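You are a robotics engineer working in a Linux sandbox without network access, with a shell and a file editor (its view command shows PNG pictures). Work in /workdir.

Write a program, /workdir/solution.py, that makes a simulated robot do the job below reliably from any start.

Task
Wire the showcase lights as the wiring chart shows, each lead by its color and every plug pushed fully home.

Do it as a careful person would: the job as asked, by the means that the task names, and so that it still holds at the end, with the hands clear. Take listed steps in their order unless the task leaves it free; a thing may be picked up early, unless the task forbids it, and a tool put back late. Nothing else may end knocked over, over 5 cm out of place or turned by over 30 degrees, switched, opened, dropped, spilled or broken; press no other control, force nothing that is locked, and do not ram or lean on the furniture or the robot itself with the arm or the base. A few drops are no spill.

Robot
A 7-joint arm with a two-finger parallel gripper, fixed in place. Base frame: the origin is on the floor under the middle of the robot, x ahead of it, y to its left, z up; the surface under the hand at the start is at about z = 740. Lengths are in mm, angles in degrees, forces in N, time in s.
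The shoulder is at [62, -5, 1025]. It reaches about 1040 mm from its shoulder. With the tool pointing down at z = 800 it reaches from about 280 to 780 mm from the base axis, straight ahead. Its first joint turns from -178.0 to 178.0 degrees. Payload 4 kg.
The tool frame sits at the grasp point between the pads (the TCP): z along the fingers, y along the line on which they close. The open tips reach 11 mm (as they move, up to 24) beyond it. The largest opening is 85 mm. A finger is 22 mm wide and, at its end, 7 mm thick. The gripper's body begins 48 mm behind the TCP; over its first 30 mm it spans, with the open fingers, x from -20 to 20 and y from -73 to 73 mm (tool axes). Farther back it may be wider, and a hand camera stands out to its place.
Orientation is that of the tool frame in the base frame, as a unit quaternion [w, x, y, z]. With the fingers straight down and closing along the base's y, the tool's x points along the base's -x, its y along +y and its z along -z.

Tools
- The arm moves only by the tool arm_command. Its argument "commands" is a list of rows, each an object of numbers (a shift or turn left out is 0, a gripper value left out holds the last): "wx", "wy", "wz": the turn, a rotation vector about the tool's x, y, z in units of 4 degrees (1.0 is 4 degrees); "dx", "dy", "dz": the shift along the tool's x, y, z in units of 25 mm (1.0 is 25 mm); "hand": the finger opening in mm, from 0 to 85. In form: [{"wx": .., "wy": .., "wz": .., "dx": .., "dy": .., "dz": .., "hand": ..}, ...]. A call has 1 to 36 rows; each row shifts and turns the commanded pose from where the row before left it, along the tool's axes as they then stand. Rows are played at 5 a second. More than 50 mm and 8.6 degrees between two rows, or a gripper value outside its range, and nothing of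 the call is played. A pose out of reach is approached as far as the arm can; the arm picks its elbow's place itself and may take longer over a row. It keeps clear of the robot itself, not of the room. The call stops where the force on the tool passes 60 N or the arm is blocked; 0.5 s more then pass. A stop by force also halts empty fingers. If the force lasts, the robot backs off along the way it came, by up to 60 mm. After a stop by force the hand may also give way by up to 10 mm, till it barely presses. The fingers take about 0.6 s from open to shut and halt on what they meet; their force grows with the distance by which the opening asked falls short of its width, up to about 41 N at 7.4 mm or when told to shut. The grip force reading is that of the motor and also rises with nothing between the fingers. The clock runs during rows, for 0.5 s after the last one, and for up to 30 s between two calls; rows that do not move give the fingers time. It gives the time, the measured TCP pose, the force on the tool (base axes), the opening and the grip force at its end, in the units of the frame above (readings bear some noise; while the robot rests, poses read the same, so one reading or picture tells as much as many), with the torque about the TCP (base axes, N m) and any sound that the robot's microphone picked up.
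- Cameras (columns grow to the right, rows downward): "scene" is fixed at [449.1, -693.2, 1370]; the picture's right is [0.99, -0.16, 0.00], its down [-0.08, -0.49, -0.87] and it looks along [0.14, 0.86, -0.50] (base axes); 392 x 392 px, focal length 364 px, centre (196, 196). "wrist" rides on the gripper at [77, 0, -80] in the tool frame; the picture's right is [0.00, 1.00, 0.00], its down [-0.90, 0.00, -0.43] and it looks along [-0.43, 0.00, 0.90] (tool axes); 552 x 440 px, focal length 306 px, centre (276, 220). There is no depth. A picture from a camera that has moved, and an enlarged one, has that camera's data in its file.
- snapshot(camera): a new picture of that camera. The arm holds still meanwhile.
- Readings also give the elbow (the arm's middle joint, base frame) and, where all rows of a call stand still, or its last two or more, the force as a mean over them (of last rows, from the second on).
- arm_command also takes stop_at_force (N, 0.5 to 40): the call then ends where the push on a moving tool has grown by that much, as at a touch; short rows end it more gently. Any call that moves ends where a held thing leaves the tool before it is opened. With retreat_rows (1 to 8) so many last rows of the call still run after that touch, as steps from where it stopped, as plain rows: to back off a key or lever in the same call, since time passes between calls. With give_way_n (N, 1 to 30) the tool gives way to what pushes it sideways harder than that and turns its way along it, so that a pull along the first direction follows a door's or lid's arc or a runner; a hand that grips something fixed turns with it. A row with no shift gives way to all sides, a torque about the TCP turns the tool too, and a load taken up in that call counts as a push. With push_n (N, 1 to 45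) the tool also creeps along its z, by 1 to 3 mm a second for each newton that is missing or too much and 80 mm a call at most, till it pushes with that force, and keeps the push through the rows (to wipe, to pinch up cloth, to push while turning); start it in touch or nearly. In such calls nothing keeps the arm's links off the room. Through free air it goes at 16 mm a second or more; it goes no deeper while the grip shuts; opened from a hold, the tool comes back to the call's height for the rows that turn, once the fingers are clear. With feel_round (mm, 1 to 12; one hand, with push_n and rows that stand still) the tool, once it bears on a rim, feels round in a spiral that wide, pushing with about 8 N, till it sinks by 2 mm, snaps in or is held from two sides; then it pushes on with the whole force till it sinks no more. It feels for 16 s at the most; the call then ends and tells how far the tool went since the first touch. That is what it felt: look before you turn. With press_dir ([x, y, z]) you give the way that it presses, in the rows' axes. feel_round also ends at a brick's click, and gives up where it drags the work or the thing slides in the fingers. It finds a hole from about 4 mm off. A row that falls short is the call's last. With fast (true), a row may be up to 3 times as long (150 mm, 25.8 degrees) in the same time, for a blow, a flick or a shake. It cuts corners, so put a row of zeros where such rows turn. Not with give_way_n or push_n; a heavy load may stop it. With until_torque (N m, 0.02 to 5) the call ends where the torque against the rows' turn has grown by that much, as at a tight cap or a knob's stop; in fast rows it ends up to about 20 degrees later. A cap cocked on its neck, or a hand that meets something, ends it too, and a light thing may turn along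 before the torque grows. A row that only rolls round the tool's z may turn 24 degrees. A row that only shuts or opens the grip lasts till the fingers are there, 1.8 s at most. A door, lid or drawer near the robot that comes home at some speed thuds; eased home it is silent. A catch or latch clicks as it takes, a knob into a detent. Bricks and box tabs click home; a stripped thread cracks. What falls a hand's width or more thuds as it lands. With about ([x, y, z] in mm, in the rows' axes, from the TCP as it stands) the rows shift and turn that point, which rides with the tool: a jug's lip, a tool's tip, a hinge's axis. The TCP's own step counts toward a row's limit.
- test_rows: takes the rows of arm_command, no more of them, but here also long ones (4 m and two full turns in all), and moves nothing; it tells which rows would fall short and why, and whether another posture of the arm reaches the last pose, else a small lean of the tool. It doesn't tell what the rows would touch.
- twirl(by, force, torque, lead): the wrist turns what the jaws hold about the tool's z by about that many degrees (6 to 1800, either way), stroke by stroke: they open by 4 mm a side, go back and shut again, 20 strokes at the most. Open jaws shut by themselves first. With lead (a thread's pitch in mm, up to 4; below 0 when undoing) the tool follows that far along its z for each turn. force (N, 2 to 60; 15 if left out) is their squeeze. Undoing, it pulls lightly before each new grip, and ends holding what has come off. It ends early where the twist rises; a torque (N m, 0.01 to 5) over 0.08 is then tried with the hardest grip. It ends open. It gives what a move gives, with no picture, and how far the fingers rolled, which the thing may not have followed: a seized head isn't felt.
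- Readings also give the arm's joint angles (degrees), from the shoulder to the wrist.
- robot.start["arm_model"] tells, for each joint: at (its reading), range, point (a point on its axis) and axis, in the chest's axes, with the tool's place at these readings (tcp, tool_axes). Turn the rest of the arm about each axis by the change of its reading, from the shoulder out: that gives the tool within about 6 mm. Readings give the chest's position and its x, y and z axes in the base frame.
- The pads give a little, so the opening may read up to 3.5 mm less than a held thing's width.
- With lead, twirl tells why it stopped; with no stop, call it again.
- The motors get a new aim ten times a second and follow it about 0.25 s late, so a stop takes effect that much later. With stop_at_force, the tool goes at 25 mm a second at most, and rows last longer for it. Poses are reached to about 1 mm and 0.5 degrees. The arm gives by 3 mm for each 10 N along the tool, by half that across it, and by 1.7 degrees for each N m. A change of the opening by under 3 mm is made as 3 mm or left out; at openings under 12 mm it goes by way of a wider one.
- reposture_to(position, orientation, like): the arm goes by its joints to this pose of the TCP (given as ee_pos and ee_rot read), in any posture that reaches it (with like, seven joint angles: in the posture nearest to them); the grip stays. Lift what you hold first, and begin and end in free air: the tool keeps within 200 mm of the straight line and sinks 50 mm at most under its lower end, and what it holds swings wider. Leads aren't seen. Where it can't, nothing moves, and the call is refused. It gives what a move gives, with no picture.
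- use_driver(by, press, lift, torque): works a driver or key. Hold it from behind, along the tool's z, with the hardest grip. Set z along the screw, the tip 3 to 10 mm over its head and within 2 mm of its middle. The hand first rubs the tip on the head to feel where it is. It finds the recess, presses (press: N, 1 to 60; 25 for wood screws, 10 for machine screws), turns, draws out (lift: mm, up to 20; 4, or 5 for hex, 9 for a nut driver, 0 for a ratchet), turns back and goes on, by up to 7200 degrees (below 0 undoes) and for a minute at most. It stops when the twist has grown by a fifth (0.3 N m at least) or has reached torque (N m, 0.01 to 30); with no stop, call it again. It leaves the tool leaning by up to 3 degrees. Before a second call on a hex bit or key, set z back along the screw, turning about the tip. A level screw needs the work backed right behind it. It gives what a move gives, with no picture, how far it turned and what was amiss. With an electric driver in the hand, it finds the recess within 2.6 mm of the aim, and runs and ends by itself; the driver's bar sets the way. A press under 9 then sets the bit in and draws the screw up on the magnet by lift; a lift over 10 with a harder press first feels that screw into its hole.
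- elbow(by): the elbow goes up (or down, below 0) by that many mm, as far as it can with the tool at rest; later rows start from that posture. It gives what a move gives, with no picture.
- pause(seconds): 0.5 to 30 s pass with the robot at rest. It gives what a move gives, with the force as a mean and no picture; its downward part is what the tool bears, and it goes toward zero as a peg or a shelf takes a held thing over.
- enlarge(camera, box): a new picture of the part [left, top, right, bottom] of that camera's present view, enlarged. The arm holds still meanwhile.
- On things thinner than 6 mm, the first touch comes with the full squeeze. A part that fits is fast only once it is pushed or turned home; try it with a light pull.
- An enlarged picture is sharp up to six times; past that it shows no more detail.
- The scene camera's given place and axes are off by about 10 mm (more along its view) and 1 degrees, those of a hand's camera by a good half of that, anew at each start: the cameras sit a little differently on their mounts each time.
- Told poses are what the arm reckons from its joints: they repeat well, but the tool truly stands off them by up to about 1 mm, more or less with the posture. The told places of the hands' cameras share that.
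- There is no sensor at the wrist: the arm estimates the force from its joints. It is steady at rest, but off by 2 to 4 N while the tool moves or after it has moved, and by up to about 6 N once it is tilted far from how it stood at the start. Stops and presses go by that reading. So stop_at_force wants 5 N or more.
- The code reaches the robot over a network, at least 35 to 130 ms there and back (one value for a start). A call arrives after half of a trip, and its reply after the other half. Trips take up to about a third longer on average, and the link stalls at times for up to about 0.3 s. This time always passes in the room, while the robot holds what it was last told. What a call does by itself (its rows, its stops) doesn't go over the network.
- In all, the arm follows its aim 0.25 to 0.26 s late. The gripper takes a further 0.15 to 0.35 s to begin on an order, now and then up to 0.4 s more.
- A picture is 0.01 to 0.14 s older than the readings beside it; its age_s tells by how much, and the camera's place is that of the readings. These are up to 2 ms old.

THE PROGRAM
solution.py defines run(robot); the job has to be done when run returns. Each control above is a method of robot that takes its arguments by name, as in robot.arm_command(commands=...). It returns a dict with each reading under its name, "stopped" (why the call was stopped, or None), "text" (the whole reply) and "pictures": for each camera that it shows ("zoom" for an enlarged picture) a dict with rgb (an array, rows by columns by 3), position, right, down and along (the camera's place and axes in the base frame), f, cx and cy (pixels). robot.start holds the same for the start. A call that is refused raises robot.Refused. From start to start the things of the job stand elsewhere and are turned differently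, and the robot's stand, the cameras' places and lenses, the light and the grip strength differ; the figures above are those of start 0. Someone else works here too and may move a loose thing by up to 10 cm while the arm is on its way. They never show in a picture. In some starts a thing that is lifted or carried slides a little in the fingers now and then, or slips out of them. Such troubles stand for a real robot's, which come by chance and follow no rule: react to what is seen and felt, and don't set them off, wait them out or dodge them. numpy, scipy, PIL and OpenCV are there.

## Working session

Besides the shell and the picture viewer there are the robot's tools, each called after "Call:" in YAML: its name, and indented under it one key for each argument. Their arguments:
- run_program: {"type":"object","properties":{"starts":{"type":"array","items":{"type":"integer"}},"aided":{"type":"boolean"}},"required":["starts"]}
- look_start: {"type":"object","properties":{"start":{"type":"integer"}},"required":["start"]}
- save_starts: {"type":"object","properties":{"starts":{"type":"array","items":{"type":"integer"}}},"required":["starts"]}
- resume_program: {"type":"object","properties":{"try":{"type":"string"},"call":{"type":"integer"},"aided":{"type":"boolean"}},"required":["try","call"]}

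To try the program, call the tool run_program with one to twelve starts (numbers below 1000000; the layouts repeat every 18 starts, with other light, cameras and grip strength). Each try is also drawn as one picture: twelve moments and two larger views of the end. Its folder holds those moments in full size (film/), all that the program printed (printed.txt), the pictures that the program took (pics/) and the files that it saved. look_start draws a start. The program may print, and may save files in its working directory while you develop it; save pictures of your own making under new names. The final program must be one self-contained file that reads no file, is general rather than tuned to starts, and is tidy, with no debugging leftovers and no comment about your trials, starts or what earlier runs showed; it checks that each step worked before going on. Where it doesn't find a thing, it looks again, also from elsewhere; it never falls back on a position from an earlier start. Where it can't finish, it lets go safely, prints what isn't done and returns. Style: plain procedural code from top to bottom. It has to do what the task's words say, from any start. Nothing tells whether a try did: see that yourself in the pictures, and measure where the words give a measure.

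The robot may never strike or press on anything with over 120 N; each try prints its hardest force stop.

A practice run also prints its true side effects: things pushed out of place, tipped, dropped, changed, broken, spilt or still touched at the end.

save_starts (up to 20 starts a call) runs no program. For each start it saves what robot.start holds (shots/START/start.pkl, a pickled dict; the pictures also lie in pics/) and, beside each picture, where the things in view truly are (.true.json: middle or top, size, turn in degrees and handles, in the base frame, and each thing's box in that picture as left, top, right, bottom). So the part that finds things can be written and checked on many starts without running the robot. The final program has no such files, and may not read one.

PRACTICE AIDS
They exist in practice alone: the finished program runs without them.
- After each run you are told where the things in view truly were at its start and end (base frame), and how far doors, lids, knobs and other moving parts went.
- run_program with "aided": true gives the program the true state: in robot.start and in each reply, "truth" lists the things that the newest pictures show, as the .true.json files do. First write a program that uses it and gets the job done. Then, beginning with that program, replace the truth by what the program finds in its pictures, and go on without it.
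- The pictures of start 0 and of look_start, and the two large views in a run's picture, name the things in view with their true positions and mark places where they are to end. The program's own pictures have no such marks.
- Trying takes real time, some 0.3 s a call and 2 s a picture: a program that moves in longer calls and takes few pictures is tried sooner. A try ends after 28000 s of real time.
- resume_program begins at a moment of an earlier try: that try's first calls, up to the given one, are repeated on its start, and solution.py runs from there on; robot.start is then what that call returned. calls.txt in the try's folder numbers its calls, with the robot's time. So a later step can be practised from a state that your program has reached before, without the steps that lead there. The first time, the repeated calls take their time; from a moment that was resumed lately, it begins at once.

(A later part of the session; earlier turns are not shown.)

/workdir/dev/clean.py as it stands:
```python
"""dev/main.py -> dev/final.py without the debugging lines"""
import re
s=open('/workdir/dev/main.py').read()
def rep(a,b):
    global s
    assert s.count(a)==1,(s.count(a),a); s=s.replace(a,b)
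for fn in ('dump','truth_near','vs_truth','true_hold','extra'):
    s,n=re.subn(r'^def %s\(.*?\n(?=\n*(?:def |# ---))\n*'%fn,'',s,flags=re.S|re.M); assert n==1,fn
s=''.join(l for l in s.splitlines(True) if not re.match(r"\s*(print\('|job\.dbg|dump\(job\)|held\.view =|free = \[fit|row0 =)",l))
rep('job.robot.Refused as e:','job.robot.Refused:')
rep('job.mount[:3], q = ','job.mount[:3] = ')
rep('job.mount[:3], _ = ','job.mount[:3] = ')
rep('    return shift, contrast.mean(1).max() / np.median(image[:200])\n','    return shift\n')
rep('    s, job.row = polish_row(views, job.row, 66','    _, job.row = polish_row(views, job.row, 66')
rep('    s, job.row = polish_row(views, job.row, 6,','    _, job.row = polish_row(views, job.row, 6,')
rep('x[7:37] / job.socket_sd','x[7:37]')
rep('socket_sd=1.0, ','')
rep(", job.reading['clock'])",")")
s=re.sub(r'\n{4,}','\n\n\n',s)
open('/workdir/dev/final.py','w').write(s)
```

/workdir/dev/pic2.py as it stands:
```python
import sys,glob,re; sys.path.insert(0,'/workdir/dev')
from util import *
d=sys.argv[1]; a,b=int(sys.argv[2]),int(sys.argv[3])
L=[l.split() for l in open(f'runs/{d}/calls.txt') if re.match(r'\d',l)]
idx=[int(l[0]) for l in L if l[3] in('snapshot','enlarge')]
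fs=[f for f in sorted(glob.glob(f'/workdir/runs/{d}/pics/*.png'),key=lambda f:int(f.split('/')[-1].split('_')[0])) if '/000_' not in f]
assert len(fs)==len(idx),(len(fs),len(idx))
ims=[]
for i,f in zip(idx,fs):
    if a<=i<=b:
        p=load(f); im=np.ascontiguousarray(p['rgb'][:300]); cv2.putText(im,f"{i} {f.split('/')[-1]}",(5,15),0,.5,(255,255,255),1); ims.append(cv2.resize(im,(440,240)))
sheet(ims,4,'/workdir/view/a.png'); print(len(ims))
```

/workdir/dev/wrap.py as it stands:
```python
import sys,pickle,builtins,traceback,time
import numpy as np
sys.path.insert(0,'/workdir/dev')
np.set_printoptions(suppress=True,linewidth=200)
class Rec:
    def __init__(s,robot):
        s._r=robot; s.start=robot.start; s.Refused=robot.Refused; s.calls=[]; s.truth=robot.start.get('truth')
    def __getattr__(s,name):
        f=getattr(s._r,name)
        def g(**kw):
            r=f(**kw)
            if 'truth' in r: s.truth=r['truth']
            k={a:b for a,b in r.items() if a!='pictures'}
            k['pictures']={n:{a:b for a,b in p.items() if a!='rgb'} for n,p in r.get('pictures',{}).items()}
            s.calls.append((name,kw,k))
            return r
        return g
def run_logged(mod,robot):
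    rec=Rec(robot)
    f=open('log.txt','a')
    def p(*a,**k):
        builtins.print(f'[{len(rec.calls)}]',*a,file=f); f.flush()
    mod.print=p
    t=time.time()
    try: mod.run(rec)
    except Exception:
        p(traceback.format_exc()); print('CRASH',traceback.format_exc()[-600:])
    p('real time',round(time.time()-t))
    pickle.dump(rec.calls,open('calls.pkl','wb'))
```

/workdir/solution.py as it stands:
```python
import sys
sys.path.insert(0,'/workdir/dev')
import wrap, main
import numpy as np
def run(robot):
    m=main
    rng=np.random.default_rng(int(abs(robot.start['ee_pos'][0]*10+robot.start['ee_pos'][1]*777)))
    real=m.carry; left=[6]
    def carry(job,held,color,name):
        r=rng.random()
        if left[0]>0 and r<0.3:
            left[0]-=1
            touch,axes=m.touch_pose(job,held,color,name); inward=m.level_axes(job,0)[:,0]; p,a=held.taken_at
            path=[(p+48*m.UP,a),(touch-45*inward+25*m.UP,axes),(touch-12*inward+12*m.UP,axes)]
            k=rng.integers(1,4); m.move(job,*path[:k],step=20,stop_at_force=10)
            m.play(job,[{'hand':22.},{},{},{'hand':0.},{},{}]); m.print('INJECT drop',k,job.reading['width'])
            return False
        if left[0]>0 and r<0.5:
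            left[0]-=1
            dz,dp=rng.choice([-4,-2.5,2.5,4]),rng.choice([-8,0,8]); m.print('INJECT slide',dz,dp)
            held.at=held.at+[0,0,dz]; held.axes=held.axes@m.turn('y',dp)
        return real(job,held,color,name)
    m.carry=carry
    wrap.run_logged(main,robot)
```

Call:
run_program:
  starts: [2000,2018,2002,2010,2011,2001,2005,2007]
  aided: true

```text
start 2000: the program ran to its end; ended at 561 s after 303 calls; force stops 0; side effects: none; picture: runs/030_start2000/film.png
truly, at the start (base frame, mm): red lead middle [472.0, 250.0, 744.0]; red plug middle [502.0, 352.0, 746.0], turned -33.0 degrees; red plug middle [553.0, 314.0, 746.0], turned -32.0 degrees; blue lead middle [535.0, 202.0, 745.0]; blue plug middle [635.0, 238.0, 746.0], turned -84.0 degrees; blue plug middle [630.0, 196.0, 746.0], turned -71.0 degrees; yellow lead middle [525.0, 14.0, 744.0]; yellow plug middle [581.0, 102.0, 746.0], turned -50.0 degrees; yellow plug middle [622.0, 53.0, 746.0], turned -50.0 degrees; green lead middle [604.0, -94.0, 743.0]; green plug middle [678.0, -21.0, 746.0], turned -63.0 degrees; green plug middle [707.0, -78.0, 746.0], turned -63.0 degrees; sensor lead middle [281.0, 351.0, 743.0]; black plug middle [414.0, 359.0, 746.0], turned -50.0 degrees
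truly, at the end (base frame, mm): red lead middle [389.0, 363.0, 757.0]; red plug middle [416.0, 472.0, 771.0], turned -45.0 degrees; red plug middle [493.0, 394.0, 771.0], turned -45.0 degrees; blue lead middle [532.0, 219.0, 757.0]; blue plug middle [564.0, 324.0, 771.0], turned -45.0 degrees; blue plug middle [638.0, 250.0, 771.0], turned -45.0 degrees; yellow lead middle [678.0, 88.0, 756.0]; yellow plug middle [669.0, 219.0, 771.0], turned -45.0 degrees; yellow plug middle [808.0, 80.0, 771.0], turned -45.0 degrees; green lead middle [749.0, 23.0, 760.0]; green plug middle [731.0, 157.0, 771.0], turned -45.0 degrees; green plug middle [882.0, 5.0, 771.0], turned -45.0 degrees; sensor lead middle [359.0, 353.0, 750.0]; black plug middle [530.0, 361.0, 771.0], turned -45.0 degrees

start 2018: the program ran to its end; ended at 657 s after 324 calls; force stops 0; side effects: none; picture: runs/030_start2018/film.png
truly, at the start (base frame, mm): red lead middle [472.0, 250.0, 744.0]; red plug middle [502.0, 352.0, 746.0], turned -33.0 degrees; red plug middle [553.0, 314.0, 746.0], turned -32.0 degrees; blue lead middle [535.0, 202.0, 745.0]; blue plug middle [635.0, 238.0, 746.0], turned -84.0 degrees; blue plug middle [630.0, 196.0, 746.0], turned -71.0 degrees; yellow lead middle [525.0, 14.0, 744.0]; yellow plug middle [581.0, 102.0, 746.0], turned -50.0 degrees; yellow plug middle [622.0, 53.0, 746.0], turned -50.0 degrees; green lead middle [604.0, -94.0, 743.0]; green plug middle [678.0, -21.0, 746.0], turned -63.0 degrees; green plug middle [707.0, -78.0, 746.0], turned -63.0 degrees; sensor lead middle [281.0, 351.0, 743.0]; black plug middle [414.0, 359.0, 746.0], turned -50.0 degrees
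truly, at the end (base frame, mm): red lead middle [389.0, 363.0, 758.0]; red plug middle [416.0, 472.0, 771.0], turned -45.0 degrees; red plug middle [493.0, 394.0, 771.0], turned -45.0 degrees; blue lead middle [532.0, 219.0, 758.0]; blue plug middle [564.0, 324.0, 771.0], turned -45.0 degrees; blue plug middle [638.0, 250.0, 771.0], turned -45.0 degrees; yellow lead middle [677.0, 89.0, 757.0]; yellow plug middle [669.0, 219.0, 771.0], turned -45.0 degrees; yellow plug middle [807.0, 80.0, 772.0], turned -46.0 degrees; green lead middle [749.0, 22.0, 761.0]; green plug middle [731.0, 157.0, 771.0], turned -45.0 degrees; green plug middle [882.0, 5.0, 770.0], turned -45.0 degrees; sensor lead middle [360.0, 353.0, 750.0]; black plug middle [530.0, 361.0, 771.0], turned -45.0 degrees

start 2002: the program ran to its end; ended at 791 s after 400 calls; force stops 0; side effects: none; picture: runs/030_start2002/film.png
truly, at the start (base frame, mm): red lead middle [427.0, 204.0, 744.0]; red plug middle [491.0, 286.0, 746.0], turned -56.0 degrees; red plug middle [527.0, 233.0, 746.0], turned -56.0 degrees; blue lead middle [454.0, 69.0, 744.0]; blue plug middle [517.0, 152.0, 746.0], turned -55.0 degrees; blue plug middle [553.0, 100.0, 747.0], turned -55.0 degrees; yellow lead middle [563.0, 87.0, 743.0]; yellow plug middle [613.0, 181.0, 746.0], turned -77.0 degrees; yellow plug middle [627.0, 119.0, 746.0], turned -77.0 degrees; green lead middle [733.0, -176.0, 744.0]; green plug middle [716.0, -74.0, 746.0], turned -8.0 degrees; green plug middle [779.0, -83.0, 746.0], turned -8.0 degrees; sensor lead middle [291.0, 290.0, 743.0]; black plug middle [424.0, 322.0, 746.0], turned -45.0 degrees
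truly, at the end (base frame, mm): red lead middle [389.0, 292.0, 757.0]; red plug middle [416.0, 401.0, 771.0], turned -45.0 degrees; red plug middle [493.0, 324.0, 771.0], turned -45.0 degrees; blue lead middle [545.0, 142.0, 757.0]; blue plug middle [564.0, 253.0, 771.0], turned -46.0 degrees; blue plug middle [637.0, 179.0, 772.0], turned -45.0 degrees; yellow lead middle [696.0, 15.0, 756.0]; yellow plug middle [669.0, 148.0, 771.0], turned -45.0 degrees; yellow plug middle [808.0, 9.0, 770.0], turned -45.0 degrees; green lead middle [750.0, -48.0, 758.0]; green plug middle [731.0, 86.0, 771.0], turned -45.0 degrees; green plug middle [882.0, -65.0, 771.0], turned -45.0 degrees; sensor lead middle [359.0, 283.0, 750.0]; black plug middle [530.0, 290.0, 771.0], turned -45.0 degrees; wiring chart middle [820.0, 398.0, 873.0], turned -39.0 degrees

start 2010: the program ran to its end; ended at 790 s after 415 calls; force stops 0; side effects: none; picture: runs/030_start2010/film.png
truly, at the start (base frame, mm): red lead middle [525.0, 185.0, 744.0]; red plug middle [544.0, 287.0, 746.0], turned -28.0 degrees; red plug middle [600.0, 257.0, 746.0], turned -28.0 degrees; blue lead middle [396.0, 137.0, 744.0]; blue plug middle [471.0, 209.0, 746.0], turned -64.0 degrees; blue plug middle [501.0, 149.0, 747.0], turned -65.0 degrees; yellow lead middle [541.0, -14.0, 744.0]; yellow plug middle [627.0, 44.0, 746.0], turned -74.0 degrees; yellow plug middle [645.0, -17.0, 746.0], turned -74.0 degrees; green lead middle [743.0, -78.0, 744.0]; green plug middle [756.0, 25.0, 746.0], turned -25.0 degrees; green plug middle [814.0, -3.0, 746.0], turned -25.0 degrees; sensor lead middle [317.0, 301.0, 743.0]; black plug middle [448.0, 286.0, 746.0], turned -42.0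 degrees
truly, at the end (base frame, mm): red lead middle [425.0, 326.0, 759.0]; red plug middle [451.0, 436.0, 772.0], turned -44.0 degrees; red plug middle [529.0, 359.0, 771.0], turned -45.0 degrees; blue lead middle [567.0, 184.0, 758.0]; blue plug middle [599.0, 288.0, 771.0], turned -45.0 degrees; blue plug middle [673.0, 214.0, 772.0], turned -45.0 degrees; yellow lead middle [713.0, 53.0, 757.0]; yellow plug middle [704.0, 183.0, 771.0], turned -44.0 degrees; yellow plug middle [843.0, 44.0, 771.0], turned -46.0 degrees; green lead middle [792.0, -16.0, 763.0]; green plug middle [766.0, 121.0, 771.0], turned -45.0 degrees; green plug middle [918.0, -30.0, 771.0], turned -45.0 degrees; sensor lead middle [394.0, 319.0, 750.0]; black plug middle [566.0, 325.0, 771.0], turned -45.0 degrees

start 2011: the program ran to its end; ended at 535 s after 280 calls; force stops 0; side effects: none; picture: runs/030_start2011/film.png
truly, at the start (base frame, mm): red lead middle [354.0, 254.0, 744.0]; red plug middle [438.0, 317.0, 746.0], turned -71.0 degrees; red plug middle [458.0, 256.0, 746.0], turned -71.0 degrees; blue lead middle [419.0, 143.0, 744.0]; blue plug middle [507.0, 198.0, 746.0], turned -76.0 degrees; blue plug middle [523.0, 136.0, 746.0], turned -76.0 degrees; yellow lead middle [535.0, 6.0, 744.0]; yellow plug middle [575.0, 102.0, 746.0], turned -41.0 degrees; yellow plug middle [624.0, 61.0, 746.0], turned -41.0 degrees; green lead middle [687.0, 20.0, 744.0]; green plug middle [671.0, 122.0, 746.0], turned -9.0 degrees; green plug middle [734.0, 112.0, 746.0], turned -9.0 degrees; sensor lead middle [284.0, 353.0, 743.0]; black plug middle [410.0, 372.0, 746.0], turned -37.0 degrees
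truly, at the end (base frame, mm): red lead middle [388.0, 363.0, 758.0]; red plug middle [416.0, 472.0, 771.0], turned -45.0 degrees; red plug middle [493.0, 394.0, 771.0], turned -45.0 degrees; blue lead middle [532.0, 219.0, 757.0]; blue plug middle [564.0, 324.0, 771.0], turned -45.0 degrees; blue plug middle [638.0, 250.0, 771.0], turned -45.0 degrees; yellow lead middle [681.0, 86.0, 756.0]; yellow plug middle [669.0, 219.0, 771.0], turned -44.0 degrees; yellow plug middle [808.0, 80.0, 771.0], turned -45.0 degrees; green lead middle [747.0, 29.0, 758.0]; green plug middle [731.0, 157.0, 771.0], turned -45.0 degrees; green plug middle [882.0, 6.0, 771.0], turned -45.0 degrees; sensor lead middle [359.0, 354.0, 750.0]; black plug middle [530.0, 361.0, 771.0], turned -45.0 degrees; wiring chart middle [703.0, 524.0, 873.0], turned -36.0 degrees

start 2001: the program ran to its end; ended at 497 s after 253 calls; force stops 0; side effects: none; picture: runs/030_start2001/film.png
truly, at the start (base frame, mm): red lead middle [290.0, 202.0, 744.0]; red plug middle [341.0, 293.0, 746.0], turned -48.0 degrees; red plug middle [385.0, 245.0, 746.0], turned -48.0 degrees; blue lead middle [410.0, 191.0, 744.0]; blue plug middle [438.0, 291.0, 746.0], turned -33.0 degrees; blue plug middle [491.0, 256.0, 746.0], turned -33.0 degrees; yellow lead middle [463.0, 99.0, 744.0]; yellow plug middle [559.0, 141.0, 746.0], turned -84.0 degrees; yellow plug middle [566.0, 78.0, 746.0], turned -84.0 degrees; green lead middle [514.0, -74.0, 743.0]; green plug middle [602.0, -19.0, 746.0], turned -76.0 degrees; green plug middle [618.0, -81.0, 746.0], turned -76.0 degrees; sensor lead middle [207.0, 349.0, 743.0]; black plug middle [336.0, 357.0, 746.0], turned -46.0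 degrees; wiring chart middle [609.0, 536.0, 873.0], turned -39.0 degrees
truly, at the end (base frame, mm): red lead middle [318.0, 363.0, 758.0]; red plug middle [345.0, 472.0, 771.0], turned -45.0 degrees; red plug middle [423.0, 394.0, 771.0], turned -45.0 degrees; blue lead middle [462.0, 219.0, 757.0]; blue plug middle [493.0, 324.0, 771.0], turned -45.0 degrees; blue plug middle [567.0, 250.0, 771.0], turned -45.0 degrees; yellow lead middle [607.0, 89.0, 756.0]; yellow plug middle [598.0, 219.0, 771.0], turned -45.0 degrees; yellow plug middle [737.0, 80.0, 771.0], turned -45.0 degrees; green lead middle [679.0, 23.0, 760.0]; green plug middle [660.0, 157.0, 771.0], turned -45.0 degrees; green plug middle [812.0, 5.0, 771.0], turned -45.0 degrees; sensor lead middle [289.0, 353.0, 750.0]; black plug middle [460.0, 361.0, 771.0], turned -45.0 degrees; wiring chart middle [609.0, 536.0, 873.0], turned -39.0 degrees

start 2005: the program ran to its end; ended at 723 s after 331 calls; force stops 0; side effects: none; picture: runs/030_start2005/film.png
truly, at the start (base frame, mm): red lead middle [473.0, 124.0, 744.0]; red plug middle [521.0, 217.0, 746.0], turned -45.0 degrees; red plug middle [566.0, 172.0, 746.0], turned -45.0 degrees; blue lead middle [552.0, 31.0, 744.0]; blue plug middle [609.0, 118.0, 746.0], turned -51.0 degrees; blue plug middle [650.0, 68.0, 746.0], turned -51.0 degrees; yellow lead middle [635.0, 68.0, 744.0]; yellow plug middle [728.0, 115.0, 746.0], turned -81.0 degrees; yellow plug middle [738.0, 52.0, 746.0], turned -81.0 degrees; green lead middle [653.0, -131.0, 743.0]; green plug middle [743.0, -80.0, 746.0], turned -78.0 degrees; green plug middle [756.0, -142.0, 746.0], turned -78.0 degrees; sensor lead middle [360.0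, 285.0, 743.0]; black plug middle [499.0, 302.0, 746.0], turned -49.0 degrees
truly, at the end (base frame, mm): red lead middle [459.0, 292.0, 757.0]; red plug middle [486.0, 401.0, 771.0], turned -45.0 degrees; red plug middle [564.0, 324.0, 771.0], turned -45.0 degrees; blue lead middle [602.0, 149.0, 757.0]; blue plug middle [635.0, 253.0, 771.0], turned -45.0 degrees; blue plug middle [708.0, 179.0, 771.0], turned -45.0 degrees; yellow lead middle [748.0, 18.0, 756.0]; yellow plug middle [739.0, 148.0, 771.0], turned -45.0 degrees; yellow plug middle [879.0, 9.0, 771.0], turned -45.0 degrees; green lead middle [820.0, -48.0, 759.0]; green plug middle [802.0, 86.0, 770.0], turned -45.0 degrees; green plug middle [953.0, -66.0, 770.0], turned -45.0 degrees; sensor lead middle [429.0, 284.0, 750.0]; black plug middle [601.0, 290.0, 771.0], turned -45.0 degrees

start 2007: the program ran to its end; ended at 563 s after 295 calls; force stops 0; side effects: none; picture: runs/030_start2007/film.png
truly, at the start (base frame, mm): red lead middle [285.0, 393.0, 744.0]; red plug middle [216.0, 471.0, 746.0], turned 24.0 degrees; red plug middle [274.0, 497.0, 746.0], turned 24.0 degrees; blue lead middle [301.0, 257.0, 743.0]; blue plug middle [237.0, 340.0, 746.0], turned 20.0 degrees; blue plug middle [297.0, 362.0, 746.0], turned 20.0 degrees; yellow lead middle [399.0, 374.0, 744.0]; yellow plug middle [422.0, 476.0, 746.0], turned -30.0 degrees; yellow plug middle [477.0, 444.0, 746.0], turned -30.0 degrees; green lead middle [589.0, 347.0, 744.0]; green plug middle [624.0, 444.0, 746.0], turned -38.0 degrees; green plug middle [675.0, 405.0, 746.0], turned -38.0 degrees; sensor lead middle [51.0, 362.0, 743.0]; black plug middle [125.0, 479.0, 746.0], turned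 -5.0 degrees; wiring chart middle [297.0, 756.0, 873.0], turned 3.0 degrees
truly, at the end (base frame, mm): red lead middle [118.0, 431.0, 758.0]; red plug middle [60.0, 528.0, 771.0], turned 0.0 degrees; red plug middle [170.0, 528.0, 771.0], turned 0.0 degrees; blue lead middle [322.0, 431.0, 757.0]; blue plug middle [270.0, 528.0, 771.0], turned 0.0 degrees; blue plug middle [374.0, 528.0, 771.0], turned 0.0 degrees; yellow lead middle [517.0, 442.0, 757.0]; yellow plug middle [418.0, 528.0, 771.0], turned 0.0 degrees; yellow plug middle [615.0, 528.0, 771.0], turned 0.0 degrees; green lead middle [614.0, 446.0, 757.0]; green plug middle [506.0, 528.0, 771.0], turned 0.0 degrees; green plug middle [720.0, 528.0, 771.0], turned 0.0 degrees; sensor lead middle [104.0, 404.0, 750.0]; black plug middle [220.0, 530.0, 771.0], turned 0.0 degrees; wiring chart middle [297.0, 756.0, 873.0], turned 3.0 degrees
```

```bash
cd /workdir && python3 dev/clean.py && cp dev/final.py dev/final_v031.py && cp dev/final.py solution.py && diff dev/final_v028.py solution.py; for d in runs/030_*; do echo $d drops $(grep -c "INJECT drop" $d/log.txt) slides $(grep -c "INJECT slide" $d/log.txt) noplan $(grep -c "no drag plan" $d/log.txt) $(grep "amiss\|pulled out" $d/log.txt | cut -c1-60 | tr '\n' ' '); done; grep -h drift runs/030_*/log.txt | sed 's/np.float64//g; s/[()]//g'
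```

```text
413c413,414
<     scores = np.array([cv2.filter2D(shown, -1, plug_stencil(h)) for h in headings])
---
>     # Where both its ends look alike, a plug more likely points towards the row.
>     scores = np.array([cv2.filter2D(shown, -1, plug_stencil(h)) - 0.1 * float(abs(h) > 100) for h in headings])
875,878c876,882
<     view = overview(job, u, min(v - 15, -60), 160)
<     plug = find_again(job, view, color, plug)
<     plan = plug and plan_drag(job, view, color, plug)
<     if not plan:
---
>     for aside in (0, -70, 70):
>         view = overview(job, u + aside, min(v - 15, -60), 160)
>         seen = find_again(job, view, color, plug)
>         plan = seen and plan_drag(job, view, color, seen)
>         if plan:
>             break
>     else:
1046,1047c1050,1051
<     while failures < 4 and free_sockets(job, color):
<         failures = 0 if wire_one(job, color, other_end=failures == 2) else failures + 1
---
>     while failures < 6 and free_sockets(job, color):
>         failures = 0 if wire_one(job, color, other_end=failures == 4) else failures + 1
runs/030_start2000 drops 5 slides 1 noplan 0 [249] amiss ['dimmer OUT', 'splitter IN'] [301] amiss []
runs/030_start2001 drops 3 slides 1 noplan 0 [251] amiss []
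runs/030_start2002 drops 6 slides 0 noplan 0 [398] amiss []
runs/030_start2005 drops 2 slides 4 noplan 0 [329] amiss []
runs/030_start2007 drops 4 slides 2 noplan 0 [293] amiss []
runs/030_start2010 drops 2 slides 4 noplan 1 [361] amiss ['splitter C', 'puck light IN'] [413] amiss []
runs/030_start2011 drops 3 slides 1 noplan 0 [278] amiss []
runs/030_start2018 drops 3 slides 3 noplan 0 [322] amiss []
[249] drift [-0.22, 0.05, -0.3, 0.01, -0.18, 0.1, 0.01]
[301] drift [0.03, -0.05, -0.36, 0.05, -0.36, 0.15, 0.1, -0.43, 0.07]
[251] drift [-0.09, -0.27, 0.03, -0.04, 0.23, 0.5, 0.25, -0.49, 0.16]
[398] drift [-0.04, -0.29, -0.15, -0.36, 0.48, -0.03, 0.02, -0.31, 0.1]
[329] drift [0.1, 0.04, 0.4, -0.4, -0.35, 0.18, -0.15, -0.09, 1.02]
[293] drift [0.02, -0.02, -0.03, -0.23, -0.34, -0.48, 0.22, 0.34, 0.24]
[361] drift [-0.25, 0.05, 0.17, -0.26, -0.35, -0.08, -0.19]
[413] drift [-0.5, -0.22, 0.18, -0.11, -0.29, -0.16, -0.17, -0.42, -0.16]
[278] drift [0.01, -0.32, -0.13, -0.14, -0.08, -0.19, 0.23, -0.2, 0.1]
[322] drift [-0.21, -0.41, -0.26, -0.43, -0.46, -0.55, 0.94, 0.08, 0.36]
```

Call:
run_program:
  starts: [3006,3007,3008,3009,3010,3011,3012,3013,3014,3015,3016,3017]

```text
start 3006: the program ran to its end; ended at 386 s after 202 calls; force stops 0; side effects: none; picture: runs/031_start3006/film.png
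truly, at the start (base frame, mm): red lead middle [440.0, 119.0, 744.0]; red plug middle [492.0, 209.0, 746.0], turned -48.0 degrees; red plug middle [535.0, 162.0, 746.0], turned -48.0 degrees; blue lead middle [527.0, 86.0, 744.0]; blue plug middle [593.0, 166.0, 746.0], turned -57.0 degrees; blue plug middle [627.0, 112.0, 746.0], turned -57.0 degrees; yellow lead middle [576.0, -85.0, 744.0]; yellow plug middle [658.0, -21.0, 746.0], turned -70.0 degrees; yellow plug middle [680.0, -82.0, 746.0], turned -70.0 degrees; green lead middle [691.0, -80.0, 744.0]; green plug middle [713.0, 22.0, 746.0], turned -30.0 degrees; green plug middle [769.0, -11.0, 746.0], turned -30.0 degrees; sensor lead middle [331.0, 250.0, 743.0]; black plug middle [465.0, 277.0, 746.0], turned -39.0 degrees
truly, at the end (base frame, mm): red lead middle [423.0, 257.0, 758.0]; red plug middle [451.0, 366.0, 771.0], turned -45.0 degrees; red plug middle [529.0, 288.0, 771.0], turned -45.0 degrees; blue lead middle [568.0, 112.0, 757.0]; blue plug middle [599.0, 218.0, 771.0], turned -45.0 degrees; blue plug middle [673.0, 144.0, 771.0], turned -45.0 degrees; yellow lead middle [716.0, -20.0, 756.0]; yellow plug middle [704.0, 113.0, 771.0], turned -44.0 degrees; yellow plug middle [843.0, -26.0, 771.0], turned -45.0 degrees; green lead middle [783.0, -77.0, 757.0]; green plug middle [766.0, 51.0, 771.0], turned -45.0 degrees; green plug middle [918.0, -101.0, 771.0], turned -44.0 degrees; sensor lead middle [394.0, 249.0, 750.0]; black plug middle [566.0, 255.0, 771.0], turned -45.0 degrees; wiring chart middle [804.0, 325.0, 873.0], turned -55.0 degrees
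All leads are plugged in.

start 3007: the program ran to its end; ended at 407 s after 215 calls; force stops 0; side effects: none; picture: runs/031_start3007/film.png
truly, at the start (base frame, mm): red lead middle [415.0, 179.0, 744.0]; red plug middle [491.0, 251.0, 746.0], turned -65.0 degrees; red plug middle [519.0, 193.0, 746.0], turned -65.0 degrees; blue lead middle [527.0, 68.0, 744.0]; blue plug middle [558.0, 168.0, 746.0], turned -35.0 degrees; blue plug middle [610.0, 132.0, 746.0], turned -35.0 degrees; yellow lead middle [519.0, -90.0, 743.0]; yellow plug middle [544.0, 11.0, 746.0], turned -32.0 degrees; yellow plug middle [598.0, -23.0, 746.0], turned -32.0 degrees; green lead middle [718.0, -179.0, 744.0]; green plug middle [720.0, -75.0, 746.0], turned -19.0 degrees; green plug middle [780.0, -96.0, 746.0], turned -19.0 degrees; sensor lead middle [276.0, 276.0, 743.0]; black plug middle [402.0, 281.0, 746.0], turned -45.0 degrees
truly, at the end (base frame, mm): red lead middle [389.0, 292.0, 758.0]; red plug middle [416.0, 401.0, 771.0], turned -45.0 degrees; red plug middle [493.0, 324.0, 771.0], turned -45.0 degrees; blue lead middle [532.0, 148.0, 756.0]; blue plug middle [564.0, 253.0, 771.0], turned -45.0 degrees; blue plug middle [637.0, 179.0, 770.0], turned -45.0 degrees; yellow lead middle [678.0, 18.0, 757.0]; yellow plug middle [669.0, 148.0, 771.0], turned -45.0 degrees; yellow plug middle [808.0, 9.0, 771.0], turned -45.0 degrees; green lead middle [749.0, -48.0, 761.0]; green plug middle [731.0, 86.0, 771.0], turned -45.0 degrees; green plug middle [882.0, -65.0, 771.0], turned -45.0 degrees; sensor lead middle [360.0, 283.0, 750.0]; black plug middle [530.0, 290.0, 771.0], turned -45.0 degrees; wiring chart middle [697.0,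 443.0, 873.0], turned -29.0 degrees
All leads are plugged in.

start 3008: the program ran to its end; ended at 427 s after 227 calls; force stops 0; side effects: none; picture: runs/031_start3008/film.png
truly, at the start (base frame, mm): red lead middle [472.0, 250.0, 744.0]; red plug middle [502.0, 352.0, 746.0], turned -33.0 degrees; red plug middle [553.0, 314.0, 746.0], turned -32.0 degrees; blue lead middle [535.0, 202.0, 745.0]; blue plug middle [635.0, 238.0, 746.0], turned -84.0 degrees; blue plug middle [630.0, 196.0, 746.0], turned -71.0 degrees; yellow lead middle [525.0, 14.0, 744.0]; yellow plug middle [581.0, 102.0, 746.0], turned -50.0 degrees; yellow plug middle [622.0, 53.0, 746.0], turned -50.0 degrees; green lead middle [604.0, -94.0, 743.0]; green plug middle [678.0, -21.0, 746.0], turned -63.0 degrees; green plug middle [707.0, -78.0, 746.0], turned -63.0 degrees; sensor lead middle [281.0, 351.0, 743.0]; black plug middle [414.0, 359.0, 746.0], turned -50.0 degrees; wiring chart middle [705.0, 550.0, 873.0], turned -33.0 degrees
truly, at the end (base frame, mm): red lead middle [389.0, 363.0, 758.0]; red plug middle [416.0, 472.0, 771.0], turned -45.0 degrees; red plug middle [493.0, 394.0, 771.0], turned -45.0 degrees; blue lead middle [532.0, 219.0, 757.0]; blue plug middle [564.0, 324.0, 771.0], turned -45.0 degrees; blue plug middle [638.0, 250.0, 771.0], turned -45.0 degrees; yellow lead middle [678.0, 88.0, 757.0]; yellow plug middle [669.0, 219.0, 771.0], turned -45.0 degrees; yellow plug middle [808.0, 80.0, 771.0], turned -45.0 degrees; green lead middle [749.0, 22.0, 761.0]; green plug middle [731.0, 157.0, 771.0], turned -45.0 degrees; green plug middle [882.0, 5.0, 771.0], turned -45.0 degrees; sensor lead middle [359.0, 353.0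, 750.0]; black plug middle [530.0, 361.0, 771.0], turned -45.0 degrees
All leads are plugged in.

start 3009: the program ran to its end; ended at 383 s after 202 calls; force stops 0; side effects: none; picture: runs/031_start3009/film.png
truly, at the start (base frame, mm): red lead middle [290.0, 202.0, 744.0]; red plug middle [341.0, 293.0, 746.0], turned -48.0 degrees; red plug middle [385.0, 245.0, 746.0], turned -48.0 degrees; blue lead middle [410.0, 191.0, 744.0]; blue plug middle [438.0, 291.0, 746.0], turned -33.0 degrees; blue plug middle [491.0, 256.0, 746.0], turned -33.0 degrees; yellow lead middle [463.0, 99.0, 744.0]; yellow plug middle [559.0, 141.0, 746.0], turned -84.0 degrees; yellow plug middle [566.0, 78.0, 746.0], turned -84.0 degrees; green lead middle [514.0, -74.0, 743.0]; green plug middle [602.0, -19.0, 746.0], turned -76.0 degrees; green plug middle [618.0, -81.0, 746.0], turned -76.0 degrees; sensor lead middle [207.0, 349.0, 743.0]; black plug middle [336.0, 357.0, 746.0], turned -46.0 degrees
truly, at the end (base frame, mm): red lead middle [318.0, 362.0, 757.0]; red plug middle [345.0, 472.0, 770.0], turned -45.0 degrees; red plug middle [423.0, 394.0, 771.0], turned -45.0 degrees; blue lead middle [462.0, 218.0, 757.0]; blue plug middle [493.0, 324.0, 771.0], turned -45.0 degrees; blue plug middle [567.0, 250.0, 771.0], turned -45.0 degrees; yellow lead middle [607.0, 88.0, 756.0]; yellow plug middle [598.0, 219.0, 771.0], turned -45.0 degrees; yellow plug middle [737.0, 80.0, 771.0], turned -45.0 degrees; green lead middle [679.0, 22.0, 759.0]; green plug middle [660.0, 157.0, 771.0], turned -45.0 degrees; green plug middle [812.0, 5.0, 771.0], turned -45.0 degrees; sensor lead middle [289.0, 353.0, 749.0]; black plug middle [459.0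, 360.0, 771.0], turned -45.0 degrees; wiring chart middle [609.0, 536.0, 873.0], turned -39.0 degrees
All leads are plugged in.

start 3010: the program ran to its end; ended at 477 s after 244 calls; force stops 0; side effects: none; picture: runs/031_start3010/film.png
truly, at the start (base frame, mm): red lead middle [427.0, 204.0, 744.0]; red plug middle [491.0, 286.0, 746.0], turned -56.0 degrees; red plug middle [527.0, 233.0, 746.0], turned -56.0 degrees; blue lead middle [454.0, 69.0, 744.0]; blue plug middle [517.0, 152.0, 746.0], turned -55.0 degrees; blue plug middle [553.0, 100.0, 747.0], turned -55.0 degrees; yellow lead middle [563.0, 87.0, 743.0]; yellow plug middle [613.0, 181.0, 746.0], turned -77.0 degrees; yellow plug middle [627.0, 119.0, 746.0], turned -77.0 degrees; green lead middle [733.0, -176.0, 744.0]; green plug middle [716.0, -74.0, 746.0], turned -8.0 degrees; green plug middle [779.0, -83.0, 746.0], turned -8.0 degrees; sensor lead middle [291.0, 290.0, 743.0]; black plug middle [424.0, 322.0, 746.0], turned -45.0 degrees
truly, at the end (base frame, mm): red lead middle [389.0, 292.0, 757.0]; red plug middle [416.0, 401.0, 771.0], turned -45.0 degrees; red plug middle [493.0, 324.0, 771.0], turned -45.0 degrees; blue lead middle [532.0, 148.0, 757.0]; blue plug middle [564.0, 253.0, 771.0], turned -45.0 degrees; blue plug middle [638.0, 179.0, 771.0], turned -45.0 degrees; yellow lead middle [696.0, 15.0, 757.0]; yellow plug middle [669.0, 148.0, 771.0], turned -45.0 degrees; yellow plug middle [808.0, 9.0, 771.0], turned -45.0 degrees; green lead middle [750.0, -48.0, 759.0]; green plug middle [731.0, 86.0, 771.0], turned -45.0 degrees; green plug middle [882.0, -65.0, 771.0], turned -45.0 degrees; sensor lead middle [359.0, 283.0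, 749.0]; black plug middle [530.0, 290.0, 770.0], turned -45.0 degrees; wiring chart middle [820.0, 398.0, 873.0], turned -39.0 degrees
All leads are plugged in.

start 3011: the program ran to its end; ended at 406 s after 215 calls; force stops 0; side effects: none; picture: runs/031_start3011/film.png
truly, at the start (base frame, mm): red lead middle [341.0, -113.0, 744.0]; red plug middle [445.0, -127.0, 746.0], turned -115.0 degrees; red plug middle [418.0, -185.0, 746.0], turned -115.0 degrees; blue lead middle [307.0, -284.0, 745.0]; blue plug middle [405.0, -248.0, 746.0], turned -87.0 degrees; blue plug middle [407.0, -312.0, 746.0], turned -87.0 degrees; yellow lead middle [337.0, -347.0, 744.0]; yellow plug middle [439.0, -369.0, 746.0], turned -120.0 degrees; yellow plug middle [407.0, -425.0, 746.0], turned -120.0 degrees; green lead middle [322.0, -552.0, 744.0]; green plug middle [401.0, -485.0, 746.0], turned -67.0 degrees; green plug middle [426.0, -544.0, 746.0], turned -67.0 degrees; sensor lead middle [346.0, 56.0, 743.0]; black plug middle [447.0, -3.0, 746.0], turned -82.0 degrees
truly, at the end (base frame, mm): red lead middle [431.0, -19.0, 758.0]; red plug middle [528.0, 40.0, 771.0], turned -90.0 degrees; red plug middle [528.0, -70.0, 771.0], turned -90.0 degrees; blue lead middle [431.0, -222.0, 757.0]; blue plug middle [528.0, -170.0, 771.0], turned -90.0 degrees; blue plug middle [528.0, -274.0, 771.0], turned -90.0 degrees; yellow lead middle [442.0, -417.0, 756.0]; yellow plug middle [528.0, -318.0, 771.0], turned -90.0 degrees; yellow plug middle [528.0, -515.0, 771.0], turned -90.0 degrees; green lead middle [446.0, -514.0, 760.0]; green plug middle [528.0, -406.0, 771.0], turned -90.0 degrees; green plug middle [528.0, -620.0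, 771.0], turned -90.0 degrees; sensor lead middle [404.0, -5.0, 750.0]; black plug middle [530.0, -120.0, 771.0], turned -90.0 degrees; wiring chart middle [759.0, -206.0, 873.0], turned -110.0 degrees
All leads are plugged in.

start 3012: the program ran to its end; ended at 478 s after 237 calls; force stops 0; side effects: none; picture: runs/031_start3012/film.png
truly, at the start (base frame, mm): red lead middle [487.0, 236.0, 743.0]; red plug middle [511.0, 315.0, 746.0], turned -11.0 degrees; red plug middle [574.0, 303.0, 746.0], turned -11.0 degrees; blue lead middle [480.0, 88.0, 744.0]; blue plug middle [487.0, 192.0, 746.0], turned -22.0 degrees; blue plug middle [546.0, 168.0, 746.0], turned -22.0 degrees; yellow lead middle [603.0, 107.0, 744.0]; yellow plug middle [603.0, 211.0, 746.0], turned -17.0 degrees; yellow plug middle [664.0, 192.0, 746.0], turned -17.0 degrees; green lead middle [625.0, -106.0, 744.0]; green plug middle [650.0, -6.0, 746.0], turned -32.0 degrees; green plug middle [704.0, -40.0, 746.0], turned -32.0 degrees; sensor lead middle [283.0, 353.0, 743.0]; black plug middle [415.0, 367.0, 746.0], turned -48.0 degrees
truly, at the end (base frame, mm): red lead middle [373.0, 391.0, 757.0]; red plug middle [416.0, 472.0, 771.0], turned -45.0 degrees; red plug middle [493.0, 394.0, 771.0], turned -45.0 degrees; blue lead middle [533.0, 218.0, 757.0]; blue plug middle [564.0, 324.0, 771.0], turned -45.0 degrees; blue plug middle [638.0, 250.0, 771.0], turned -45.0 degrees; yellow lead middle [678.0, 90.0, 758.0]; yellow plug middle [669.0, 219.0, 772.0], turned -45.0 degrees; yellow plug middle [808.0, 80.0, 771.0], turned -45.0 degrees; green lead middle [748.0, 23.0, 761.0]; green plug middle [731.0, 157.0, 771.0], turned -45.0 degrees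; green plug middle [882.0, 5.0, 771.0], turned -45.0 degrees; sensor lead middle [361.0, 352.0, 749.0]; black plug middle [530.0, 361.0, 771.0], turned -45.0 degrees; wiring chart middle [702.0, 519.0, 873.0], turned -39.0 degrees
All leads are plugged in.

start 3013: the program ran to its end; ended at 4060 s after 2338 calls; force stops 0; side effects: none; picture: runs/031_start3013/film.png
truly, at the start (base frame, mm): red lead middle [473.0, 124.0, 744.0]; red plug middle [521.0, 217.0, 746.0], turned -45.0 degrees; red plug middle [566.0, 172.0, 746.0], turned -45.0 degrees; blue lead middle [552.0, 31.0, 744.0]; blue plug middle [609.0, 118.0, 746.0], turned -51.0 degrees; blue plug middle [650.0, 68.0, 746.0], turned -51.0 degrees; yellow lead middle [635.0, 67.0, 744.0]; yellow plug middle [728.0, 115.0, 746.0], turned -81.0 degrees; yellow plug middle [738.0, 52.0, 746.0], turned -81.0 degrees; green lead middle [653.0, -131.0, 743.0]; green plug middle [743.0, -80.0, 746.0], turned -78.0 degrees; green plug middle [756.0, -142.0, 746.0], turned -78.0 degrees; sensor lead middle [360.0, 285.0, 743.0]; black plug middle [499.0, 302.0, 746.0], turned -49.0 degrees
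truly, at the end (base frame, mm): red lead middle [472.0, 122.0, 744.0]; red plug middle [518.0, 216.0, 746.0], turned -43.0 degrees; red plug middle [566.0, 170.0, 746.0], turned -45.0 degrees; blue lead middle [560.0, 24.0, 744.0]; blue plug middle [623.0, 104.0, 746.0], turned -59.0 degrees; blue plug middle [653.0, 64.0, 746.0], turned -44.0 degrees; yellow lead middle [634.0, 59.0, 744.0]; yellow plug middle [719.0, 120.0, 746.0], turned -72.0 degrees; yellow plug middle [740.0, 54.0, 746.0], turned -74.0 degrees; green lead middle [652.0, -130.0, 743.0]; green plug middle [741.0, -76.0, 746.0], turned -77.0 degrees; green plug middle [756.0, -141.0, 746.0], turned -79.0 degrees; sensor lead middle [431.0, 282.0, 749.0]; black plug middle [601.0, 290.0, 771.0], turned -45.0 degrees
Not done: no plug is fully home in power supply OUT, dimmer IN, dimmer OUT, splitter IN, splitter A, shelf light IN, splitter C, puck light IN

start 3014: the program ran to its end; ended at 411 s after 206 calls; force stops 0; side effects: none; picture: runs/031_start3014/film.png
truly, at the start (base frame, mm): red lead middle [471.0, 109.0, 744.0]; red plug middle [513.0, 205.0, 746.0], turned -42.0 degrees; red plug middle [561.0, 162.0, 746.0], turned -42.0 degrees; blue lead middle [565.0, -11.0, 744.0]; blue plug middle [597.0, 88.0, 746.0], turned -36.0 degrees; blue plug middle [649.0, 51.0, 746.0], turned -36.0 degrees; yellow lead middle [627.0, -77.0, 744.0]; yellow plug middle [696.0, 1.0, 746.0], turned -60.0 degrees; yellow plug middle [728.0, -54.0, 746.0], turned -59.0 degrees; green lead middle [594.0, -186.0, 742.0]; green plug middle [685.0, -137.0, 746.0], turned -79.0 degrees; green plug middle [697.0, -200.0, 746.0], turned -79.0 degrees; sensor lead middle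 [306.0, 244.0, 743.0]; black plug middle [430.0, 254.0, 746.0], turned -50.0 degrees
truly, at the end (base frame, mm): red lead middle [424.0, 256.0, 757.0]; red plug middle [451.0, 366.0, 771.0], turned -45.0 degrees; red plug middle [529.0, 288.0, 771.0], turned -45.0 degrees; blue lead middle [568.0, 113.0, 756.0]; blue plug middle [599.0, 218.0, 771.0], turned -45.0 degrees; blue plug middle [673.0, 144.0, 771.0], turned -45.0 degrees; yellow lead middle [714.0, -18.0, 756.0]; yellow plug middle [704.0, 113.0, 771.0], turned -45.0 degrees; yellow plug middle [843.0, -26.0, 771.0], turned -45.0 degrees; green lead middle [784.0, -83.0, 760.0]; green plug middle [766.0, 51.0, 771.0], turned -45.0 degrees; green plug middle [918.0, -101.0, 771.0], turned -45.0 degrees; sensor lead middle [396.0, 247.0, 749.0]; black plug middle [566.0, 255.0, 771.0], turned -45.0 degrees
All leads are plugged in.

start 3015: the program ran to its end; ended at 457 s after 228 calls; force stops 0; side effects: none; picture: runs/031_start3015/film.png
truly, at the start (base frame, mm): red lead middle [286.0, 393.0, 744.0]; red plug middle [216.0, 471.0, 746.0], turned 24.0 degrees; red plug middle [274.0, 497.0, 746.0], turned 24.0 degrees; blue lead middle [301.0, 257.0, 743.0]; blue plug middle [237.0, 340.0, 746.0], turned 20.0 degrees; blue plug middle [297.0, 362.0, 746.0], turned 20.0 degrees; yellow lead middle [400.0, 374.0, 744.0]; yellow plug middle [422.0, 476.0, 746.0], turned -30.0 degrees; yellow plug middle [477.0, 444.0, 746.0], turned -30.0 degrees; green lead middle [589.0, 346.0, 744.0]; green plug middle [624.0, 444.0, 746.0], turned -38.0 degrees; green plug middle [675.0, 405.0, 746.0], turned -38.0 degrees; sensor lead middle [51.0, 362.0, 743.0]; black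 plug middle [125.0, 479.0, 746.0], turned -5.0 degrees
truly, at the end (base frame, mm): red lead middle [118.0, 431.0, 757.0]; red plug middle [60.0, 528.0, 771.0], turned 0.0 degrees; red plug middle [170.0, 528.0, 771.0], turned 0.0 degrees; blue lead middle [322.0, 431.0, 757.0]; blue plug middle [270.0, 528.0, 771.0], turned 0.0 degrees; blue plug middle [374.0, 528.0, 771.0], turned 0.0 degrees; yellow lead middle [517.0, 442.0, 757.0]; yellow plug middle [418.0, 527.0, 771.0], turned 0.0 degrees; yellow plug middle [615.0, 527.0, 771.0], turned -1.0 degrees; green lead middle [614.0, 446.0, 756.0]; green plug middle [506.0, 527.0, 771.0], turned 0.0 degrees; green plug middle [720.0, 527.0, 771.0], turned 0.0 degrees; sensor lead middle [104.0, 404.0, 749.0]; black plug middle [220.0, 530.0, 771.0], turned 0.0 degrees; wiring chart middle [298.0, 756.0, 873.0], turned 3.0 degrees
All leads are plugged in.

start 3016: the program ran to its end; ended at 393 s after 215 calls; force stops 0; side effects: none; picture: runs/031_start3016/film.png
truly, at the start (base frame, mm): red lead middle [503.0, 180.0, 744.0]; red plug middle [508.0, 285.0, 746.0], turned -20.0 degrees; red plug middle [568.0, 262.0, 746.0], turned -20.0 degrees; blue lead middle [526.0, 84.0, 744.0]; blue plug middle [568.0, 180.0, 746.0], turned -41.0 degrees; blue plug middle [615.0, 137.0, 746.0], turned -42.0 degrees; yellow lead middle [659.0, 58.0, 744.0]; yellow plug middle [697.0, 155.0, 746.0], turned -39.0 degrees; yellow plug middle [747.0, 114.0, 746.0], turned -39.0 degrees; green lead middle [624.0, -107.0, 743.0]; green plug middle [709.0, -47.0, 746.0], turned -73.0 degrees; green plug middle [728.0, -108.0, 746.0], turned -72.0 degrees; sensor lead middle [330.0,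 309.0, 743.0]; black plug middle [468.0, 314.0, 746.0], turned -42.0 degrees
truly, at the end (base frame, mm): red lead middle [423.0, 328.0, 758.0]; red plug middle [451.0, 437.0, 771.0], turned -45.0 degrees; red plug middle [529.0, 359.0, 771.0], turned -45.0 degrees; blue lead middle [568.0, 183.0, 757.0]; blue plug middle [599.0, 288.0, 771.0], turned -45.0 degrees; blue plug middle [673.0, 215.0, 771.0], turned -45.0 degrees; yellow lead middle [714.0, 53.0, 756.0]; yellow plug middle [704.0, 184.0, 771.0], turned -45.0 degrees; yellow plug middle [843.0, 44.0, 771.0], turned -45.0 degrees; green lead middle [784.0, -13.0, 761.0]; green plug middle [766.0, 121.0, 771.0], turned -45.0 degrees; green plug middle [918.0, -30.0, 771.0], turned -45.0 degrees; sensor lead middle [394.0, 319.0, 750.0]; black plug middle [566.0, 325.0, 771.0], turned -46.0 degrees; wiring chart middle [769.0, 443.0, 873.0], turned -56.0 degrees
All leads are plugged in.

start 3017: the program ran to its end; ended at 440 s after 228 calls; force stops 0; side effects: none; picture: runs/031_start3017/film.png
truly, at the start (base frame, mm): red lead middle [338.0, 148.0, 744.0]; red plug middle [382.0, 243.0, 746.0], turned -43.0 degrees; red plug middle [429.0, 199.0, 746.0], turned -43.0 degrees; blue lead middle [565.0, 81.0, 743.0]; blue plug middle [561.0, 184.0, 746.0], turned -14.0 degrees; blue plug middle [623.0, 169.0, 746.0], turned -14.0 degrees; yellow lead middle [577.0, -39.0, 744.0]; yellow plug middle [606.0, 61.0, 746.0], turned -34.0 degrees; yellow plug middle [659.0, 26.0, 746.0], turned -34.0 degrees; green lead middle [678.0, -17.0, 743.0]; green plug middle [730.0, 75.0, 746.0], turned -51.0 degrees; green plug middle [770.0, 25.0, 746.0], turned -51.0 degrees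; sensor lead middle [254.0, 328.0, 743.0]; black plug middle [386.0, 363.0, 746.0], turned -52.0 degrees
truly, at the end (base frame, mm): red lead middle [354.0, 327.0, 758.0]; red plug middle [380.0, 437.0, 771.0], turned -45.0 degrees; red plug middle [458.0, 359.0, 771.0], turned -45.0 degrees; blue lead middle [495.0, 186.0, 757.0]; blue plug middle [529.0, 288.0, 771.0], turned -45.0 degrees; blue plug middle [602.0, 215.0, 771.0], turned -45.0 degrees; yellow lead middle [643.0, 53.0, 757.0]; yellow plug middle [633.0, 184.0, 771.0], turned -45.0 degrees; yellow plug middle [773.0, 44.0, 771.0], turned -45.0 degrees; green lead middle [715.0, -13.0, 757.0]; green plug middle [696.0, 121.0, 771.0], turned -45.0 degrees; green plug middle [847.0, -30.0, 771.0], turned -45.0 degrees; sensor lead middle [324.0, 318.0, 750.0]; black plug middle [495.0, 325.0, 771.0], turned -45.0 degrees; wiring chart middle [758.0, 449.0, 873.0], turned -49.0 degrees
All leads are plugged in.
```

```bash
cd /workdir && sed -n 1,70p runs/031_start3013/calls.txt | awk '{printf "%s:%s:%s ", $1,$2,substr($4,1,4)}'; echo; python3 dev/pic2.py 031_start3013 6 62
```

```text
1:3.2:arm_ 2:18.7:repo 3:21.1:arm_ 4:31.4:repo 5:33.9:arm_ 6:35.9:arm_ 7:35.9:snap 8:38.7:arm_ 9:38.8:snap 10:40.4:arm_ 11:40.5:snap 12:42.9:arm_ 13:43.0:snap 14:44.8:arm_ 15:44.9:snap 16:47.0:arm_ 17:47.1:snap 18:49.1:arm_ 19:49.2:snap 20:51.0:arm_ 21:51.1:snap 22:57.8:arm_ 23:57.8:snap 24:63.5:arm_ 25:63.6:snap 26:66.6:arm_ 27:66.7:snap 28:69.2:arm_ 29:71.1:arm_ 30:72.2:arm_ 31:74.2:arm_ 32:76.2:arm_ 33:76.3:snap 34:79.9:arm_ 35:81.7:arm_ 36:82.9:arm_ 37:84.9:arm_ 38:87.0:arm_ 39:87.1:snap 40:90.2:arm_ 41:90.2:snap 42:92.7:arm_ 43:94.5:arm_ 44:95.7:arm_ 45:97.7:arm_ 46:99.7:arm_ 47:99.7:snap 48:103.2:arm_ 49:105.0:arm_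 50:106.2:arm_ 51:108.3:arm_ 52:110.4:arm_ 53:110.5:snap 54:113.6:arm_ 55:113.7:snap 56:116.1:arm_ 57:118.0:arm_ 58:119.6:arm_ 59:119.7:enla 60:121.7:arm_ 61:123.7:arm_ 62:125.7:arm_ 63:125.8:snap 64:129.1:arm_ 65:131.0:arm_ 66:132.1:arm_ 67:134.1:arm_ 68:136.3:arm_ 69:136.4:snap 70:139.4:arm_ 
18
```

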